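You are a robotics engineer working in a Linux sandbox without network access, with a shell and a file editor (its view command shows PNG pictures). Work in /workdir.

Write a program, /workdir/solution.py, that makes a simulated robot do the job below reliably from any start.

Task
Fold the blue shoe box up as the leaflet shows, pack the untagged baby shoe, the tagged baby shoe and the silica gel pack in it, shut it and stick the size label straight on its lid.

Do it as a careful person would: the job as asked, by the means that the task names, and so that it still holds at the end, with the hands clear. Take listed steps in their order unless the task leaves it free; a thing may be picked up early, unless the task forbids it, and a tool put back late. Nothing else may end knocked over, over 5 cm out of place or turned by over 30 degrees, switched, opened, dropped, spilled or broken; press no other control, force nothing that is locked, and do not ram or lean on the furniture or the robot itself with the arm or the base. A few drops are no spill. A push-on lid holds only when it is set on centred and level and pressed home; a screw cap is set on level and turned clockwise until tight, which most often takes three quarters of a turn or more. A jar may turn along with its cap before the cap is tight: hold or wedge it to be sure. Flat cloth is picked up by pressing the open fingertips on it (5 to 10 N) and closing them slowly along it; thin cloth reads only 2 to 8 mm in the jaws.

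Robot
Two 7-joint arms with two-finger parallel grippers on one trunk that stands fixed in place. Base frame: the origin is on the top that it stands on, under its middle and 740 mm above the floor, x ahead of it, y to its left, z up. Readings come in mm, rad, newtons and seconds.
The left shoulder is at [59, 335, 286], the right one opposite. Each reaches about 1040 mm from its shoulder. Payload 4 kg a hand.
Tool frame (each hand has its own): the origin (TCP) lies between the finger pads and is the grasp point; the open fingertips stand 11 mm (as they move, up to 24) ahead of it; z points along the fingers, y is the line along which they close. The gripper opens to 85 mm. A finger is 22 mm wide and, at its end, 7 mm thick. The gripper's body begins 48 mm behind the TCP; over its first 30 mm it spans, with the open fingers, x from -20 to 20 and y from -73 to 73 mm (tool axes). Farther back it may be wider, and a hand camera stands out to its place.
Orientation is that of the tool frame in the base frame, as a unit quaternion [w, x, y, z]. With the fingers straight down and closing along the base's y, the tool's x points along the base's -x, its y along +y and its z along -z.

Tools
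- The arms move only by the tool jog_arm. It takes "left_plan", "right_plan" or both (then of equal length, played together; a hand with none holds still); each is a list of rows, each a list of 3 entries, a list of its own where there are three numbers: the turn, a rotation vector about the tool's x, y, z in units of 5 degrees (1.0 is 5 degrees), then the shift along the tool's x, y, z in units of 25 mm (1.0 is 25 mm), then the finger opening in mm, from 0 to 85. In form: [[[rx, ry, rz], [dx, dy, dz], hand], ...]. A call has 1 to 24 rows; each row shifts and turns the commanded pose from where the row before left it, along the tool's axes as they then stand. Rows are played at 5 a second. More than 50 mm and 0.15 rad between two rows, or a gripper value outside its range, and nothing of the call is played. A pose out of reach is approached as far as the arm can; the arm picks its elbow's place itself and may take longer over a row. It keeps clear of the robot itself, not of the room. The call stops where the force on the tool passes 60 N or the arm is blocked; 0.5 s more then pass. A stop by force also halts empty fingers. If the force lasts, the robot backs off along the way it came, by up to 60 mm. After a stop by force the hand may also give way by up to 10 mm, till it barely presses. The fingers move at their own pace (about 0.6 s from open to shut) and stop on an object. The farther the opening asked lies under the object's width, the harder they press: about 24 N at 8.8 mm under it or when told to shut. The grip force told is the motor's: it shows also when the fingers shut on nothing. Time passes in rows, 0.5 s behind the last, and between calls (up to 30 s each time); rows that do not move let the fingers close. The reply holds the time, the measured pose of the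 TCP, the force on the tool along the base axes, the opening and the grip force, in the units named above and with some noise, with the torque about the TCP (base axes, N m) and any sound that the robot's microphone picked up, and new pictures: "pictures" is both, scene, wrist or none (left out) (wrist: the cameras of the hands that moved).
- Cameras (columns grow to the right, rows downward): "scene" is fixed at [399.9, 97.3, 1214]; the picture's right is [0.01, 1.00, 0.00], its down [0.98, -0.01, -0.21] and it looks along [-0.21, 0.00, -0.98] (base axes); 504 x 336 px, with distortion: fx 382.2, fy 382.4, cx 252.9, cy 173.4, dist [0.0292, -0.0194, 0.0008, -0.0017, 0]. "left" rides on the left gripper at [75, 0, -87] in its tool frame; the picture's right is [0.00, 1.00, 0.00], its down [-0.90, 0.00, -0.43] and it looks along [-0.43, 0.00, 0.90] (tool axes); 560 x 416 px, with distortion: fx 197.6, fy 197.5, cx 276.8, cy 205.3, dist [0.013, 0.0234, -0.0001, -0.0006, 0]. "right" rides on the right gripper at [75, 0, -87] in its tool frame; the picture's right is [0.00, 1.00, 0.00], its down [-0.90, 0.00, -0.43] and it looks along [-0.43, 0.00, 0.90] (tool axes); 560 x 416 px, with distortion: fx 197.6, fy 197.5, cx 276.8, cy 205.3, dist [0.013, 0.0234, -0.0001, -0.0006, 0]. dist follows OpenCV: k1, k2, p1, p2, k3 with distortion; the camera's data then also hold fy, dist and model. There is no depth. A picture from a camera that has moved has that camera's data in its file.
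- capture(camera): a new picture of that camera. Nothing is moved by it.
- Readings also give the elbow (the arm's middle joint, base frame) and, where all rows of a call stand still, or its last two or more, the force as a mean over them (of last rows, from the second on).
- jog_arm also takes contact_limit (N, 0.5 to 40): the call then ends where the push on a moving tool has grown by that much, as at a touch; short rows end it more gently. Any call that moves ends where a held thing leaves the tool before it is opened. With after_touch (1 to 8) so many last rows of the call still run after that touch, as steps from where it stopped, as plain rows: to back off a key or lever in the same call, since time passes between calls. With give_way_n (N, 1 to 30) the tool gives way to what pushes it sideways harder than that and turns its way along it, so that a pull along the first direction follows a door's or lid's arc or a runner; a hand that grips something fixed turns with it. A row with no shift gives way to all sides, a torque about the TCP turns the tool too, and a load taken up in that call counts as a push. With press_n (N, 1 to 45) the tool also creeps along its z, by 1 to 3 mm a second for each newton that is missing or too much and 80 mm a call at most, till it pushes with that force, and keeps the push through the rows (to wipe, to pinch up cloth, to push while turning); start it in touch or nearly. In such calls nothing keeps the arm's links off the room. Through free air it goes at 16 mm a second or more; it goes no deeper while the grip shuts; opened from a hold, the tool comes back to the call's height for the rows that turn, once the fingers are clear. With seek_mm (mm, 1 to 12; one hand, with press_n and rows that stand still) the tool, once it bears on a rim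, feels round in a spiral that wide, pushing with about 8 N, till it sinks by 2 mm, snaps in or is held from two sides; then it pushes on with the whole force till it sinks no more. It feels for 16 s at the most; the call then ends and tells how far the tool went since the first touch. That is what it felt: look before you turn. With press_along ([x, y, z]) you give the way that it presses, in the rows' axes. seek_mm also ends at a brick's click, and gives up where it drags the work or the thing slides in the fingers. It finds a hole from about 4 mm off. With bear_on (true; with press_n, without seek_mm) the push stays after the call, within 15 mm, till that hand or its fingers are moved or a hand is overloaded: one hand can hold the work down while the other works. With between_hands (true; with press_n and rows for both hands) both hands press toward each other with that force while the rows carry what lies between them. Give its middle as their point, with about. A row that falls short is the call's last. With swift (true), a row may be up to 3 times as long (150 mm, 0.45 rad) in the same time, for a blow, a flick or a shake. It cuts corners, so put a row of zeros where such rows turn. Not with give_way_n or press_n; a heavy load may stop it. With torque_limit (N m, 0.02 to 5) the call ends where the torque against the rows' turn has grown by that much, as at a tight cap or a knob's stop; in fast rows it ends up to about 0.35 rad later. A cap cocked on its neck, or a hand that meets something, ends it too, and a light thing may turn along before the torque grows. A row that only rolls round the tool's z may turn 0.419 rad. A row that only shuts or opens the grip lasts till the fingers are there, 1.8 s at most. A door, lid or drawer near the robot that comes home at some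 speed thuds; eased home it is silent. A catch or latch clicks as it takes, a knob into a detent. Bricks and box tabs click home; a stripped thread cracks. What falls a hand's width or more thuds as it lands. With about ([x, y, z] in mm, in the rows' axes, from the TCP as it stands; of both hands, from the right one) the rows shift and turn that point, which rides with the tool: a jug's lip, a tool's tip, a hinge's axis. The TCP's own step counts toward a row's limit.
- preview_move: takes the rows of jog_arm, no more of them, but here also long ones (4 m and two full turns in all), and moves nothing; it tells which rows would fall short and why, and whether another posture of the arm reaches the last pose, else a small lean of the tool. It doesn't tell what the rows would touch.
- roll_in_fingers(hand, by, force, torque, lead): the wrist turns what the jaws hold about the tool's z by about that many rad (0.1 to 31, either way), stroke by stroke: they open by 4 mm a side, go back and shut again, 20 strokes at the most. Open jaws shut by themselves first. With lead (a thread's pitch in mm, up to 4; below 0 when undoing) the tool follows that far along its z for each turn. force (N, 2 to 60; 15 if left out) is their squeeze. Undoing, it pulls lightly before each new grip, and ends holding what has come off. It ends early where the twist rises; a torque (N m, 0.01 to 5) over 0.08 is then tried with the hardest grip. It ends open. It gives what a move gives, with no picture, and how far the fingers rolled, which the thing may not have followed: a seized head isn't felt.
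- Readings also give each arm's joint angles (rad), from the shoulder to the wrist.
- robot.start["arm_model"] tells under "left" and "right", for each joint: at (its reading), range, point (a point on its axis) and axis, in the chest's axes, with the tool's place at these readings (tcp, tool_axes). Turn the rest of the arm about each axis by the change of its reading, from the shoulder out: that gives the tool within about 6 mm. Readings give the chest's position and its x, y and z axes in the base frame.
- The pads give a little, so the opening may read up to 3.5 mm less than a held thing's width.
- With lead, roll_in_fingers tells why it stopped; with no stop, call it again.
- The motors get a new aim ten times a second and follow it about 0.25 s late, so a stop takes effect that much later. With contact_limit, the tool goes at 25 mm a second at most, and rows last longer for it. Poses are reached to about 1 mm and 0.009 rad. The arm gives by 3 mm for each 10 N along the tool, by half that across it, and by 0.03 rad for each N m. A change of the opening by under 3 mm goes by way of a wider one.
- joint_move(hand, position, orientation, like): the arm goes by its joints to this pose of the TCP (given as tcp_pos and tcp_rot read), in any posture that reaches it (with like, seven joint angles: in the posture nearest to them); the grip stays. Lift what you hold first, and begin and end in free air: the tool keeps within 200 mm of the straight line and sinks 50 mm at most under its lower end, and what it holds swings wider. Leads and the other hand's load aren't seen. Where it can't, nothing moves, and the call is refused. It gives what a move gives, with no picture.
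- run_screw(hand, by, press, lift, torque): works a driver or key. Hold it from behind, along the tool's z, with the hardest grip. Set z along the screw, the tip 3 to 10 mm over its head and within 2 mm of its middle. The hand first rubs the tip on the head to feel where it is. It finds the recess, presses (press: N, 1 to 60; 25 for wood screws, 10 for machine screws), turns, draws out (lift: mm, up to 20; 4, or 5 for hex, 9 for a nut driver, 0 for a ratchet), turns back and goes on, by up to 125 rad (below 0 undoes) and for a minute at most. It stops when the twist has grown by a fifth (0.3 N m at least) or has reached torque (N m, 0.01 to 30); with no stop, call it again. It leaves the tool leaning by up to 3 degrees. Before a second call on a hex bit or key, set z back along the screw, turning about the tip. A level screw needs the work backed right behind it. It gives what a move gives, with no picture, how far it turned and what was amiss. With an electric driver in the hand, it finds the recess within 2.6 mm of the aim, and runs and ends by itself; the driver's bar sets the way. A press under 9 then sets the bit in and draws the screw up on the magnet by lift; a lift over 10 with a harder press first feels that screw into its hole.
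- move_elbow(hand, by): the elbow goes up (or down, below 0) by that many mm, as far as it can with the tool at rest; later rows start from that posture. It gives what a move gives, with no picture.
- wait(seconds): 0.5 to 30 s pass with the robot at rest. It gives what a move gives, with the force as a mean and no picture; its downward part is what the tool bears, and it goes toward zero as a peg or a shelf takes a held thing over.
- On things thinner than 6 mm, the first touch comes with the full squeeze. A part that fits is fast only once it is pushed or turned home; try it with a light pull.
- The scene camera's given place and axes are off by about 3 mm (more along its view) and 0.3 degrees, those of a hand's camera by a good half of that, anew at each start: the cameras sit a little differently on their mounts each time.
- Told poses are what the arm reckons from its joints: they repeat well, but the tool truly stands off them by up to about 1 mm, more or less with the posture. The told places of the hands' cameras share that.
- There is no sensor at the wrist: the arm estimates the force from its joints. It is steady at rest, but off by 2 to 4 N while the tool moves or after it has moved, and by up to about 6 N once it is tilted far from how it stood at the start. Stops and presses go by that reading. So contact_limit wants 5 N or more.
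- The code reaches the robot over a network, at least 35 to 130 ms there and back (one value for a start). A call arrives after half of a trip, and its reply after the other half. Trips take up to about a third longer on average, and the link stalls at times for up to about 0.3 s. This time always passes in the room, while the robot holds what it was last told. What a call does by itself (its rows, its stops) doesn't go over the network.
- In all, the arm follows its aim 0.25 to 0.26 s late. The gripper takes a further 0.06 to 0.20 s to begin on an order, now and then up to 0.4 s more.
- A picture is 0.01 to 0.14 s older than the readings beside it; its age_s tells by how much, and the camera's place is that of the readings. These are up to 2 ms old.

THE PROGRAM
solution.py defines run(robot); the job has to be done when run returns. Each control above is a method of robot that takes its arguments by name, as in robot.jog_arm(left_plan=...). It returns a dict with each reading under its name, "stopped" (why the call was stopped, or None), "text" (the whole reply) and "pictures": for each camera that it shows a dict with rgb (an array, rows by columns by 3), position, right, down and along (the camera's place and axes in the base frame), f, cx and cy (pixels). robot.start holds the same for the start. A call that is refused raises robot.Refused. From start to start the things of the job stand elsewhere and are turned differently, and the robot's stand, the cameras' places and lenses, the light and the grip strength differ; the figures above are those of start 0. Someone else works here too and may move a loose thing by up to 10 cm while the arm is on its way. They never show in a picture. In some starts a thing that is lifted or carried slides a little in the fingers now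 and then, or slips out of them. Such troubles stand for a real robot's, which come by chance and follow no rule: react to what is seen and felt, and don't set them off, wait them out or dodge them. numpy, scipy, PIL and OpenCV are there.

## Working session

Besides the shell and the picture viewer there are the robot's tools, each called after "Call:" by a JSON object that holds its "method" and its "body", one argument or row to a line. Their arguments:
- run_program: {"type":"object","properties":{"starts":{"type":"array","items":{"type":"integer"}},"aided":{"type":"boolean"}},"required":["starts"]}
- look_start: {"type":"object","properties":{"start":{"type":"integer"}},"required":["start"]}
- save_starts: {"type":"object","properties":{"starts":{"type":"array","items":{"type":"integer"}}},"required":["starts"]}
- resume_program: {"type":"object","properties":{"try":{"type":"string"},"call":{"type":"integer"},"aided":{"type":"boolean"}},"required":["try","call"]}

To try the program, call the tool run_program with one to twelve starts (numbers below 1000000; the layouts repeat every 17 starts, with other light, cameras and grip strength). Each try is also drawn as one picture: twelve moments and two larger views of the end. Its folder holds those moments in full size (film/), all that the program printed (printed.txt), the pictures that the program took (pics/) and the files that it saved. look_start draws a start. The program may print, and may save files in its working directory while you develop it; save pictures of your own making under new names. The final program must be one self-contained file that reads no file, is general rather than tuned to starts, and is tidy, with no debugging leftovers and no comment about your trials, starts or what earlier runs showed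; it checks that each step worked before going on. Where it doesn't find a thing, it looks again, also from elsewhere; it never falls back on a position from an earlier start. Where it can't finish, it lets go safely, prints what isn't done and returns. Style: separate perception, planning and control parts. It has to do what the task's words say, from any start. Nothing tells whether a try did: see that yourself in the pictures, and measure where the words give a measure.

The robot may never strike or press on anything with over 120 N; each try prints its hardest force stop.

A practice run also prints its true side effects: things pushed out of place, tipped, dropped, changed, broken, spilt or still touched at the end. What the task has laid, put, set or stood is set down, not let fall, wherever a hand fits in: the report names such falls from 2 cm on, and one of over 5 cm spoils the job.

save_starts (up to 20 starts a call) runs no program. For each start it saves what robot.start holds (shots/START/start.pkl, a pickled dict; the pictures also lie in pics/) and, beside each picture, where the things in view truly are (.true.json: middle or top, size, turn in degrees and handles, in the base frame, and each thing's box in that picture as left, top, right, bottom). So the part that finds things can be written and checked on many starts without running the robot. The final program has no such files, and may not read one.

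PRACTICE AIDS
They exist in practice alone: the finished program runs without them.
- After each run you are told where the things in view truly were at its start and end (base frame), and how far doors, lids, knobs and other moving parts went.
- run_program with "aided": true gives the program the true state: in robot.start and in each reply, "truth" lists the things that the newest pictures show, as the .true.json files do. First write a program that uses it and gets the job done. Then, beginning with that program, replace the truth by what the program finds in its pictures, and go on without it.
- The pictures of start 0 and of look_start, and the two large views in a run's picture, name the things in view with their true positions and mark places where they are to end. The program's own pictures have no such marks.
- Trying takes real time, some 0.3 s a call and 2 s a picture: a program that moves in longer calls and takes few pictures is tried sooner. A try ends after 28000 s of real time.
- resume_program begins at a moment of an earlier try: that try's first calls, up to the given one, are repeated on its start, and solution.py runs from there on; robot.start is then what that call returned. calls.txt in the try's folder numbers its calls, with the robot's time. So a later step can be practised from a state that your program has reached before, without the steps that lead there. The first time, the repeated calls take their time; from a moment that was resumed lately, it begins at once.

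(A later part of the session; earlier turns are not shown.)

View /workdir/runs/069_start102/film.png

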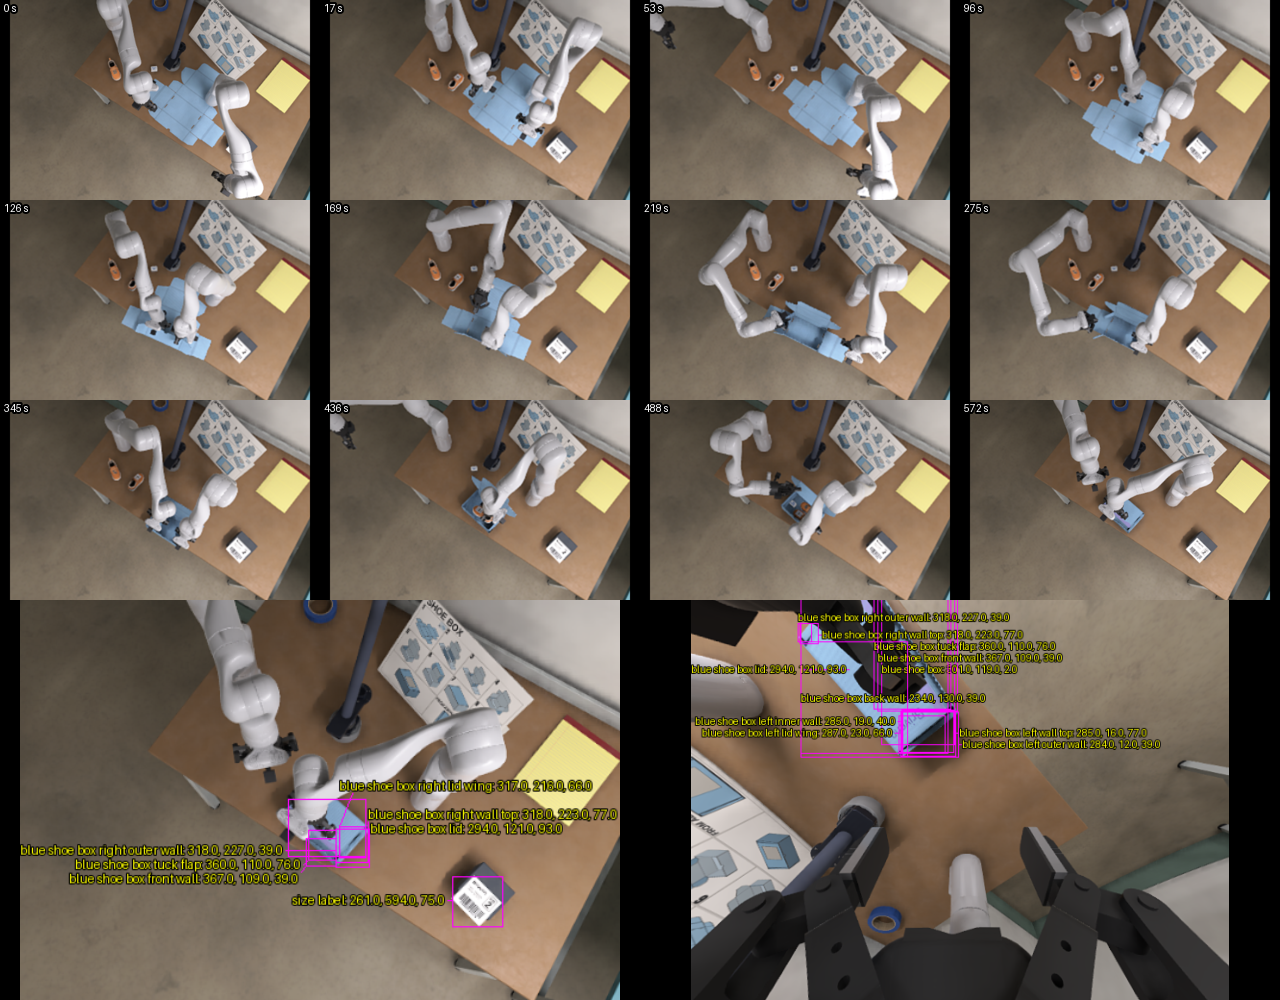

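```bash
cd /workdir; ls p; wc -l p/*; grep -v "^   ? " runs/069_start102/log.txt | sed -n '/== 9/,$p' | cut -c1-220 | head -120
```

```text
a_geometry.py
b1_views.py
b2_things.py
c1_room.py
c2_scripts.py
c3_places.py
c4_handling.py
d1_arms.py
d2_cell.py
d3_crew.py
e_job.py
   339 p/a_geometry.py
   296 p/b1_views.py
   173 p/b2_things.py
   140 p/c1_room.py
   259 p/c2_scripts.py
   229 p/c3_places.py
   320 p/c4_handling.py
   144 p/d1_arms.py
   252 p/d2_cell.py
    55 p/d3_crew.py
   529 p/e_job.py
  2736 total
== 9 shut the box call 223 t471
 224 t475 fold_flap> 16 r [180.   0. 321.] r-114 j-0.5/-0.3 el73 l [358. 218. 142.] r6 j-0.0/-0.0 el5
  TRUE right [-0.6  0.1  1.8] 0.00
  TRUE left [ 1.2 -1.2 -0.7] 0.38
  LOOK#74 fold_flap moved[-0.7  0.4  0.3] err[-1.  -0.6  0.3] q0.85 n358 0.3s front=90/90 back=84/- rfe=90/90 rbe=90/90 ro=89/90 rt=89/89 ri=90/90 lfe=90/- lbe=90/- lo=90/- lt=91/- li=90/- 
 227 t479 fold_flap 7 l e[-0.5 -0.5  0. ] F[ 1. -0. -1.] w9.7 r6
 228 t482 fold_flap 8 r e[-0.2  0.4  0.6] F[-0.  1.  1.] w2.7 r-62
 230 t490 fold_flap 32 r e[-0.4  0.4  0.4] F[2. 1. 1.] w30.0 r-92
 231 t492 fold_flap 5 l e[-0.6 -0.9  0.5] F[ 1.  1. -1.] w22.9 r6
 232 t496 shut_lid> 13 l [242. 320. 235.] r41 j0.4/0.4 el22 r [179. -47. 235.] r-161 j-0.1/-0.1 el5
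  LOOK#76 shut_lid moved[-2.3 -0.7 -0.1] err[-0.4 -0.9  0.2] q0.82 n284 0.3s front=90/- back=82/- flap?=52/55 rfe=90/- rbe=90/90 ro=89/90 rt=90/88 ri=90/- lfe=90/- lbe=88/90 lo=91/90 lt=90/88 li=90/- 
 235 t499 shut_lid 8 l e[-0.4 -0.7  0.1] F[1. 1. 0.] w2.7 r34 r e[ 0.8 -0.2  0.1] F[-0.  1.  1.] w2.7 r-162
 236 t505 shut_lid 23 l e[ 0.  -1.   0.8] F[2. 1. 2.] w3.1 r4 r e[ 0.5 -0.8  1.1] F[-2. -1.  3.] w3.1 r-43
  TIGHT shut_lid  left reach -12 at 4/8 [387. 199. 130.] [625. 113.   4.] roll 4 at 4
 237 t507 shut_lid 8 l e[-0.9 -1.   0.6] F[ 2.  0. -1.] w19.9 r-1
 238 t512 shut_lid 20 l e[-0.8 -0.6 -0.2] F[ 1.  0. -2.] w85.3 r161
 239 t515 shut_lid 8 r e[ 0.  -0.2 -0.6] F[1. 0. 0.] w19.9 r-41
 242 t524 set_backstop 29 r e[ 1.6 -0.2  0.2] F[-0.  2.  1.] w0.0 r9
 244 t531 shut_lid 27 l e[-0.9 -0.4  1.8] F[1. 2. 4.] w85.3 r116
  LOOK#78 shut_lid moved[0.1 0.5 0.7] err[-0.2 -1.4 -0.1] q0.98 n693 0.6s front=90/90 back=87/87 lid?=71/71 flap?=96/100 rfe=90/90 rbe=90/- rw=89/89 ro=90/- rt=89/88 ri=90/92 lfe=89/- lbe=90/90 lw=89/- lo=90/- lt=90/- li
 247 t537 shut_lid 22 l e[-0.8 -1.6  0.9] F[-1.  0. -2.] w85.3 r50
 248 t538 shut_lid 4 r e[0.7 0.1 0.9] F[-0.  1. -1.] w0.0 r10
 251 t548 begin_afresh> 32 r [ 400. -600.  330.] r2 j0.1/0.2 el16
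  TRUE right [ 0.8  0.3 -3.5] 0.36
  UNWIND right begin_afresh [-0.5  0.3  0.2  1.4 -0.1  1.4  0. ] [-0.6  0.3  0.2  1.4 -0.   1.4  0. ]
 254 t554 view_box> 16 l [351. 273. 241.] r59 j-0.5/-0.5 el15 r [301. -43. 241.] r-13 j-0.4/-0.5 el45
  TRUE left [ 0.9 -0.7  0.9] 0.00
  TRUE right [ 1.   0.  -1.8] 0.00
  LOOK#80 shut_lid moved[ 1.7 -6.5  0. ] err[ 0.6 -1.9 -0.1] q0.98 n487 0.5s front=90/90 back=86/- lid=91/78 flap=86/98 rfe=87/- rbe=90/90 rw=89/89 ro=90/90 rt=90/88 ri=90/- lfe=90/- lbe=90/- lw=89/89 lo=88/90 lt=89/88 l
 258 t557 shut_lid> 7 l [347. 113. 171.] r48 j-0.6/-0.7 el86
   ! 259 ['stopped in row 4 (left hand): the force on the tool passed its limit at 68 N (the readings are from after the stop); the commanded pose is now the measured one']
 259 t558 shut_lid 18 l e[0. 0. 0.] F[1. 1. 6.] w85.7 r55
  TROUBLE Blocked('a hand was blocked') ['shut', 'shut_lid', 'work', 'move', 'move', '<lambda>', '_', 'play']
  state#82 {'rt': 87, 'flap': 98, 'lo': 90, 'front': 90, 'lid': 78, 'lw': 89, 'back': 87, 'rw': 89, 'li': 92, 'ro': 90, 'ri': 92, 'lt': 87}
 263 t565 let_go 13 l e[ 1.   0.4 -1.7] F[ 0.  1. -0.] w85.3 r42
 264 t572 let_go 13 r e[-0.3  0.1  0.3] F[-0.  1.  0.] w85.3 r-10
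```

```bash
cd /workdir; cat p/e_job.py
```

```text
# ======================================================================================
# The job
# ======================================================================================

def with_retries(step, cell, *arguments, free=HANDS, tries=3):
    """Do a step; when it goes wrong, take the free hands back and begin it again."""
    for left in reversed(range(tries)):
        try:
            return step(cell, *arguments)
        except Trouble:
            if not left:
                raise
            cell.let_go(free)


def expect_fold(angles, crease, least, what):
    if angles[crease] < least:
        raise Trouble(f'{what} did not stay folded')


def push_blank(cell, path):
    """Press on the flat blank with both hands and slide them along the path. The blank follows most of the way."""
    arms, presses = cell.arms, pushers([cell.box] + path, cell.room())
    cell.travel({hand: cell.box.way(press['start'][0]) for hand, press in presses.items()})
    arms.move(cell.box, {hand: press['press'] for hand, press in presses.items()})
    arms.move(BASE, {hand: [frame.way(press['press'][-1]) for frame in path] + [path[-1].way(way) for way in press['leave']]
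                     for hand, press in presses.items()})
    cell.box = cell.box.toward(path[-1], 0.75)
    cell.look_at_box(slack=20)


def turn_blank(cell, pivot):
    for _ in range(12):
        if abs(wrap(cell.box.yaw - FACING)) < 12:
            return
        push_blank(cell, turning_path(cell.box, pivot)[:5])
    raise Trouble('the flat box could not be turned round')


def place_blank(cell):
    """Slide the flat blank to where both arms can fold it. Tells which side is to be folded first."""
    stretch, path, _ = choose_place([first_stretch(side) for side in (1, -1)], cell.box, {}, cell.table, staying(cell.things))
    goal = path[-1] if path else cell.box
    for count in range(12):
        if cell.box.distance(goal) < max(7, 2 * count):
            return stretch.side
        push_blank(cell, slide_path(cell.box, goal, box_cloud([{}]), cell.room())[1][:6])
    raise Trouble('the flat box could not be slid into reach')


def fold_front_wall(cell, side):
    crew = Crew(cell, side, front_wall_script())
    crew.approach(crew.script.edge.above(), crew.script.hold['start'][0])
    angles = cell.look_at_box({'front': range(0, 91, 10)})
    crew.hold('press')
    if angles['front'] < 15:
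        crew.lift_edge()
    cell.look_at_box({'front': range(0, 91, 10)})
    crew.work('fold')
    cell.arms.wait(12)
    crew.work('leave')
    crew.hold('leave')
    expect_fold(cell.look_at_box({'front': range(30, 111, 10)}), 'front', 72, 'the front wall')


def fold_back_wall(cell, side):
    """Raise the back wall by its ear on this side, and keep hold of the ear."""
    crew, ear = Crew(cell, side, back_wall_script()), ('back ear', side)
    crew.approach(crew.script.edge.above(), crew.script.hold['start'][0])
    angles = cell.look_at_box({ear: range(0, 61, 10)})
    crew.hold('press')
    if angles[ear] < 15:
        crew.lift_edge()
    crew.work('pinch')
    crew.expect_card("the back wall's ear")
    crew.work('raise')
    crew.expect_card("the back wall's ear", limits=(1.8, 12))
    crew.work('bear')
    crew.hold('leave')
    cell.folds.update({'back': 88, ear: 55})


def fold_ears(cell, side):
    front, back = ('front ear', side), ('back ear', side)
    crew = Crew(cell, side, ears_script(back_ear_out=cell.folds.get(back, 0) < 40))
    crew.approach(crew.script.work['start'][0])
    cell.look_at_box()
    crew.work('back')
    cell.folds[back] = 85
    cell.look_at_box({back: range(0, 121, 10)})
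    for low in (16, 24, 12):
        crew.move(ears_script(False, low).work['front'])
        cell.folds[front] = 55
        if cell.look_at_front_ear(crew.worker, side) > 42:
            break
    crew.work('squeeze', 'leave')
    cell.folds[front] = 80
    crew.approach(side_wall_script().edge.above())
    cell.look_at_front_ear(crew.worker, side, {back: range(0, 121, 10)})
    for ear in (front, back):
        expect_fold(cell.folds, ear, 55, 'an ear')


def raise_side_wall(cell, side):
    crew, outer, inner = Crew(cell, side, side_wall_script()), ('outer', side), ('inner', side)
    crew.approach(crew.script.edge.above())
    crew.lift_edge()
    crew.work('pinch')
    crew.expect_card('the side panel')
    crew.work('raise', 'let go')
    cell.folds.update({outer: 50, ('top', side): 30, inner: 30})
    angles = cell.look_at_box({outer: range(0, 91, 10), inner: range(0, 91, 10)})
    expect_fold(angles, outer, 25, 'the side panel')
    return angles


def latch_side_wall(cell, side, back_angle):
    """Roll the inner wall in over the ears and press the wall down until its tabs click into the floor.

    The ears are only low enough for that while the back wall stands nearly upright.
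    """
    crew, arms = Crew(cell, side, side_wall_script()), cell.arms
    clicks, ear_held = arms.clicks, cell.folds.get(('outer', -side), 0) < 45

    def press(width, depth):
        """Tells whether the wall was too high for this depth."""
        try:
            crew.move(latch_press(width, depth))
        except Blocked:
            return True
        finally:
            crew.move([wall_grip(36, width, rows=2)])
        return False

    if ear_held and back_angle < 87:
        crew.steepen_back_wall(min(8, 88.5 - back_angle))
    for runs in (('tip in', 'straddle', 'roll'), ('flatten',)):
        crew.work(*runs)
        if norm(arms.force(crew.worker)) > 28:
            raise Trouble('the inner wall jammed')
    press(13.5, 16)
    least = 11
    for count, width in enumerate((9, 9, 8.2, 9.7, 8.6, 10.3, 7.6) * 2):
        if arms.clicks > clicks:
            press(10.5, max(least, 12.5))
            cell.folds.update(side_folded(side))
            return
        if ear_held and count in (2, 5, 9):
            crew.steepen_back_wall(2.5)
        depth = max(least, 13 - count)
        least = depth + 2 if press(width, depth) else max(11, least - 0.5)
    raise Trouble('the tabs of a side wall did not click home')


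def fold_side(cell, side):
    worker = [hand_on(cell.box, side)]
    with_retries(fold_ears, cell, side, free=worker)
    latch_side_wall(cell, side, with_retries(raise_side_wall, cell, side, free=worker)['back'])


def slide_box(cell, side, stretches):
    """Slide the box by the finished wall that the hand on this side holds. Tells the stretch chosen."""
    stretch, path, _ = choose_place(stretches, cell.box, cell.folds, cell.table, staying(cell.things))
    if path:
        hand, held = hand_on(cell.box, side), on_side(side, wall_grip(58, 0, 0))
        cell.travel({other(hand): lookout(other(hand), PARKED)})
        cell.arms.move(BASE, {hand: [frame.way(held) for frame in path]})
        cell.box = path[-1]
    return stretch


def change_hold(cell, side):
    """The hand that folded this side takes the wall, and the other hand lets go of its ear."""
    crew, ear = Crew(cell, -side, back_wall_script()), ('back ear', -side)
    wall_hand = Crew(cell, side, None)
    wall_hand.move([wall_grip(40, 14, rows=2), wall_grip(58, 14, 0, rows=2), wall_grip(58, 0, 0, rows=3)])
    wall_hand.expect_card('the side wall', limits=(7.5, 12))
    crew.work('leave')
    cell.folds.update({**WALLS_UP, ear: 55})
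    cell.look_at_box({ear: range(20, 91, 10)})
    slide_box(cell, side, [second_stretch(-side)])
    wall_hand.move([wall_grip(55, 0, 0, rows=2)])


def finish_folding(cell, side):
    """The hands let go of the box after the one on this side has slid it. Tells which side shuts the lid."""
    cell.folds.update(OPEN_BOX)
    crew = Crew(cell, side, None)
    Crew(cell, -side, None).move([wall_grip(36, 14, rows=2), wall_grip(60, 14, rows=2), wall_grip(60, 30, rows=2), wall_grip(140, 30)])
    crew.move([wall_grip(58, 0, 0, rows=2)])
    cell.look_at_box()
    stretch = slide_box(cell, side, [last_stretch(each) for each in (1, -1)])
    crew.move([wall_grip(58, 30, 0, rows=3), wall_grip(140, 30, 0)])
    cell.view_box()
    cell.look_at_box({'lid': range(-35, 16, 5)})
    return stretch.side


def come_to(cell, name, plan_for):
    """Bring a hand over a thing, as planned for the place where it is then seen to be. Returns the plan."""
    for _ in range(4):
        before = cell.things[name]
        plan = plan_for(before)
        cell.travel_alone(plan.hand, before.way(plan.above()._replace(width=85)))
        if not cell.recognise(name, cell.eyes.view(plan.hand), before):
            cell.search(name)
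        if before.distance(cell.things[name]) < 20:
            cell.travel_alone(plan.hand, cell.things[name].way(plan.above()))
            return plan
    raise Trouble(f'the {name} did not keep still')


def pick_up(cell, name, grasp_for):
    arms = cell.arms
    grasp = come_to(cell, name, grasp_for)
    hand, frame = grasp.hand, cell.things[name]
    arms.move(frame, {hand: [grasp.near()]})
    cell.expect_unmoved(name, hand)
    if arms.move(frame, {hand: [grasp.open.paced(10)]}, touch=12):
        raise Trouble(f'the fingers met something on their way to the {name}')
    arms.move(frame, {hand: [grasp.shut._replace(rows=4), grasp.shut.shifted((0, 0, 30), step=15)]}, carrying=True)
    expect_held(arms, name, grasp)
    cell.loads[hand] = load_spheres(name, grasp.shut)
    return grasp


def carry_over_slot(cell, name, grasp, frame, gates=()):
    arms, hand = cell.arms, grasp.hand
    solids = cell.around(name) + TABLE_TOP, cell.arm(other(hand))
    arms.play({hand: carry(hand, arms.told[hand], arms.roll(hand), frame.way(grasp.over_slot(105)), gates, *solids,
                           cell.loads[hand])}, carrying=True)
    expect_held(arms, name, grasp)


def set_down(cell, grasp, frame, floor):
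    arms, hand = cell.arms, grasp.hand
    if arms.wound_up(hand) and not arms.can_follow(hand, straight(arms.told[hand], frame.way(grasp.over_slot(floor)))):
        arms.unwind(hand, frame.way(grasp.over_slot(340)))
    arms.move(frame, {hand: [grasp.over_slot(105), grasp.over_slot(88, step=15)]}, carrying=True)
    arms.move(frame, {hand: [grasp.over_slot(floor + 1, step=12)]}, touch=10, carrying=True)
    arms.move(frame, {hand: grasp.leave(arms.measured(hand).p[2] - grasp.shut.p[2])})
    del cell.loads[hand]


def set_aside(cell, name, busy):
    grasp = pick_up(cell, name, lambda frame: choose_spot(name, frame, busy, cell.around(name)))
    carry_over_slot(cell, name, grasp, BASE)
    set_down(cell, grasp, BASE, 0)
    cell.things[name] = grasp.slot


def nudge_feeder(cell, azimuth):
    arms = cell.arms
    nudge = come_to(cell, LABEL, lambda frame: choose_nudge(frame, azimuth, cell.around(LABEL))[1])
    frame = cell.things[LABEL]
    cell.expect_unmoved(LABEL, nudge.hand)
    if arms.move(frame, {nudge.hand: [nudge.lower()]}, touch=10):
        raise Trouble('the fingers met something on their way to the feeder')
    arms.move(frame, {nudge.hand: nudge.push()})
    cell.things[LABEL] = frame.frame(nudge.shift())
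    cell.recognise(LABEL, cell.eyes.view(nudge.hand), cell.things[LABEL])


def make_room(cell):
    """Move what would hinder the folding, and turn the blank round if its lid points away from the robot."""
    pivot, options, busy = choose_clearing(cell.box, cell.things, cell.table)
    for name, option in options.items():
        if option.action:
            with_retries(nudge_feeder, cell, option.action.azimuth)
        elif not option.frame:
            with_retries(set_aside, cell, name, busy, tries=5)
    if pivot is not None:
        with_retries(turn_blank, cell, pivot)


def pack(cell, name, toes, row):
    grasp = pick_up(cell, name, lambda frame: choose_grasp(name, frame, toes, row, cell.box, cell.around(name)))
    try:
        carry_over_slot(cell, name, grasp, cell.box, gates=[cell.box.place((250 * side, -15, 0)) for side in (1, -1)])
        cell.look_at_box(cameras=[grasp.hand, 'scene'], slack=1)
        set_down(cell, grasp, cell.box, CARD)
    except Slipped:
        if norm((cell.arms.told[grasp.hand].p - cell.box.origin)[:2]) > 110:
            raise
        cell.let_go([grasp.hand])
    cell.expect_packed(name, grasp)
    del cell.things[name]
    cell.packed[name] = grasp.slot


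def expect_held(arms, name, grasp):
    width = arms.width(grasp.hand)
    if not (grasp.shut.width + 2 < width < grasp.shut.width + 10 if name == GEL else 4 < width < 14):
        raise Slipped(f'the {name} is not in the fingers')


def lid_slant(cell):
    """How the open lid leans, which is as usual unless its crease is seen to be bent."""
    return LID_OPEN + cell.folds['lid'] * (abs(cell.folds['lid']) > 5)


def put_back(cell, side, place):
    """Slide the box back to its place if it has been moved while it was packed."""
    if cell.box.distance(place) < 15:
        return
    crew = Crew(cell, side, flap_script())
    start, held = (on_side(side, crew.script.hold[name][-1]) for name in ('start', 'pinch'))
    cell.travel_alone(crew.holder, cell.box.way(start))
    cell.look_at_box()
    crew.hold('pinch')
    crew.expect_card('the side wall', crew.holder, (7.5, 12))
    cell.arms.move(BASE, {crew.holder: [frame.way(held)._replace(rows=1) for frame in frames_along((cell.box, place))]})
    cell.box = place
    crew.hold('leave')


def fold_flap(cell, side):
    crew = Crew(cell, side, flap_script(lid_slant(cell)))
    crew.approach(crew.script.work['start'][0], crew.script.hold['start'][0])
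    cell.look_at_box()
    crew.hold('pinch')
    crew.work('pinch')
    crew.expect_card("the lid's flap")
    crew.work('fold', 'leave')
    crew.hold('leave')
    cell.folds['flap'] = 55


def set_backstop(cell, hand, side):
    """Set the hand's fingers behind the box, against which the lid is then pushed. Returns the way back from there."""
    arms, choices = cell.arms, backstops(cell.box, cell.folds, side, cell.room())
    for detour, ways in choices[:4]:
        path = in_rows(arms.told[hand], detour + ways[1:])
        if arms.can_follow(hand, path):
            arms.play({hand: path})
            return ways[::-1]
    cell.begin_afresh(hand)
    for _, ways in choices:
        onward = in_rows(ways[0], ways[1:])
        path = cell.open_route(hand, ways[0], onward)
        if path:
            arms.play({hand: path + onward})
            return ways[::-1]
    return [arms.told[hand]]


def shut_lid(cell, side):
    """Both hands fold the wings and lower the lid; the hand on this side then tucks in the flap."""
    arms, script = cell.arms, wing_script(lid_slant(cell))
    wings = [Crew(cell, each, script) for each in (side, -side)]

    def both(*names):
        arms.move(cell.box, {crew.worker: [on_side(crew.side, way) for name in names for way in script.work[name]] for crew in wings})

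    cell.travel({crew.worker: cell.box.way(on_side(crew.side, script.work['start'][0])) for crew in wings})
    cell.look_at_box({'flap': range(0, 91, 10)})
    both('pinch')
    for crew in wings:
        crew.expect_card('a wing of the lid')
    both('fold', 'lower')
    wings[0].work('leave')
    lid = Crew(cell, side, lid_script())
    lid.work('start', 'take')
    wings[1].work('leave')
    cell.packed.clear()
    cell.folds.update({'lid': 46, 'flap': 57, ('wing', 1): 89, ('wing', -1): 89})
    way_back = set_backstop(cell, lid.holder, side)
    for _ in range(3):
        lid.work('fold', 'lower', 'tuck')
        cell.folds.update({**SHUT_BOX, 'lid': 70, 'flap': 78})
        if cell.look_at_box({'flap': (35, 45, 55, 65, 100), 'lid': range(62, 83, 4)})['flap'] > 82:
            break
        lid.work('again')
    else:
        raise Trouble("the lid's flap did not go in behind the front wall")
    lid.work('push', 'leave')
    arms.move(BASE, {lid.holder: way_back})
    cell.view_box()
    cell.folds.update(SHUT_BOX)
    cell.look_at_box()
    lid.approach(lid.script.work['press'][-1])
    lid.work('press')
    cell.view_box()
    expect_fold(cell.look_at_box({'lid': range(40, 96, 5)}), 'lid', 87, 'the lid')


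def peel_label(cell):
    """Take the label by its free edge and pull it off the feeder, gently enough to leave the feeder standing."""
    arms = cell.arms
    hold = come_to(cell, LABEL, lambda frame: choose_label_hold(frame, cell.box, cell.around(LABEL))[0])
    hand, frame = hold.hand, cell.things[LABEL]
    arms.move(frame, {hand: hold.take()[:1]})
    cell.expect_unmoved(LABEL, hand)
    arms.wait(0.5)
    at_rest, z, hardest = arms.force(hand)[2], 92, 0
    arms.move(frame, {hand: [*hold.take()[1:], hold.peeled(z)]})
    for count in range(200):
        arms.wait(1 if count < 20 or z > 92 else 4)
        pull = at_rest - arms.force(hand)[2]
        hardest = max(hardest, pull)
        if pull < 6.5:
            z += min(6, (8 - pull) / 2)
            arms.move(frame, {hand: [hold.peeled(z)]}, carrying=True)
        if z > 150 or z > 125 and hardest < 3.5:
            break
    if hardest < 3.5 or z <= 150:
        raise Trouble('the label did not come off the feeder')
    arms.move(frame, {hand: [hold.lower_finger(-20, 185)]}, carrying=True)
    cell.loads[hand] = hold.load()
    return hold


def come_to_dab(cell, hand, frame, choices, width, down_too):
    """Bring the hand over the label for the first way of dabbing that is open to it."""
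    for dabbing in choices[:16]:
        pin = in_rows(dabbing.above(), dabbing.pin()) if down_too else []
        path = cell.open_route(hand, frame.way(dabbing.above()._replace(width=width)), [frame.way(way) for way in pin])
        if path:
            cell.fly({hand: path})
            return dabbing
    raise OutOfReach(hand)


def hold_label_over_lid(cell, hold, place, presser_first=False):
    """Returns the ways of dabbing, and how the label is seen to sit in the fingers."""
    hand, presser = hold.hand, other(hold.hand)
    for _ in range(3):
        frame = cell.box.frame(place)
        choices = dabbings(hold, frame, cell.around())
        if presser_first:
            dabbing = come_to_dab(cell, presser, frame, choices, 85, False)
            cell.travel({hand: frame.way(hold.over_lid())})
        else:
            cell.travel_alone(hand, frame.way(hold.over_lid()))
            dabbing = come_to_dab(cell, presser, frame, choices, 85, False)
        cell.look_at_box(cameras=[presser, 'scene'])
        if frame.distance(cell.box.frame(place)) < 15:
            break
    return [dabbing, *choices], cell.look_at_label(hand, frame, hold)


def stick_label(cell, taken):
    arms, hand, presser = cell.arms, taken.hand, other(taken.hand)
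    _, hold, place = choose_label_hold(cell.things[LABEL], cell.box, cell.around(LABEL), taken)
    try:
        choices, slip = hold_label_over_lid(cell, hold, place)
    except OutOfReach:
        for each in (presser, hand):
            cell.begin_afresh(each)
        choices, slip = hold_label_over_lid(cell, hold, place, presser_first=True)
    frame = cell.box.frame(place)
    held = frame.frame(slip.inverse())
    arms.move(held, {hand: [hold.over_lid()._replace(rows=2), *hold.lay()]})
    del cell.loads[hand]
    dabbing = come_to_dab(cell, presser, frame, choices, 0, True)
    arms.move(frame, {presser: [dabbing.above()._replace(rows=3), *dabbing.pin()]})
    arms.move(held, {hand: hold.leave()})
    cell.travel({hand: lookout(hand, PARKED)})
    arms.move(frame, {presser: dabbing.dabs()})
    cell.view_box()
    cell.look_at_box()
    found = fit(cell.eyes.views(HANDS), lid_label_model(LID_TOP), cell.box.frame(place), slack=10)
    if found.quality < 0.5 or abs(wrap(found.frame.yaw - frame.yaw)) > 8:
        raise Trouble('the label is not seen to lie straight on the lid')


class Job:
    """The steps in their order."""

    def __init__(self, robot):
        self.robot, self.cell = robot, Cell(robot)
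        self.side = self.lid_side = self.packing_place = self.toes = self.rows = None

    def steps(self):
        return [('find the things', self.find), ('put the blank in reach', self.place),
                ('fold up the front and back walls', self.long_walls), ('fold the first side wall', self.first_side),
                ('fold the second side wall', self.second_side), ('set the box ready for packing', self.make_ready),
                *((f'pack the {name}', lambda name=name: self.pack(name)) for name in (UNTAGGED, TAGGED, GEL)),
                ('shut the box', self.shut), ('stick the label on', self.label)]

    def find(self):
        self.cell.survey(self.robot.start['pictures'])

    def place(self):
        make_room(self.cell)
        self.side = with_retries(place_blank, self.cell)

    def long_walls(self):
        with_retries(fold_front_wall, self.cell, self.side)
        with_retries(fold_back_wall, self.cell, -self.side)

    def first_side(self):
        fold_side(self.cell, self.side)

    def second_side(self):
        change_hold(self.cell, self.side)
        fold_side(self.cell, -self.side)

    def make_ready(self):
        self.lid_side = finish_folding(self.cell, self.side)
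        self.packing_place = self.cell.box
        self.toes, self.rows = choose_packing(self.cell.things, self.cell.box, self.cell.around)

    def pack(self, name):
        with_retries(pack, self.cell, name, self.toes, self.rows[name], tries=5)

    def shut(self):
        with_retries(put_back, self.cell, -self.lid_side, self.packing_place)
        with_retries(fold_flap, self.cell, -self.lid_side)
        shut_lid(self.cell, self.lid_side)

    def label(self):
        stick_label(self.cell, with_retries(peel_label, self.cell))
        self.cell.travel({hand: lookout(hand, PARKED) for hand in HANDS})


def run(robot):
    job = Job(robot)
    steps = job.steps()
    for number, (_, step) in enumerate(steps):
        try:
            step()
        except (Trouble, robot.Refused) as trouble:
            job.cell.let_go()
            print(f'Stopped: {trouble}. Not done: {"; ".join(name for name, _ in steps[number:])}.')
            return
    print('The box is folded, packed, shut and labelled.')
```

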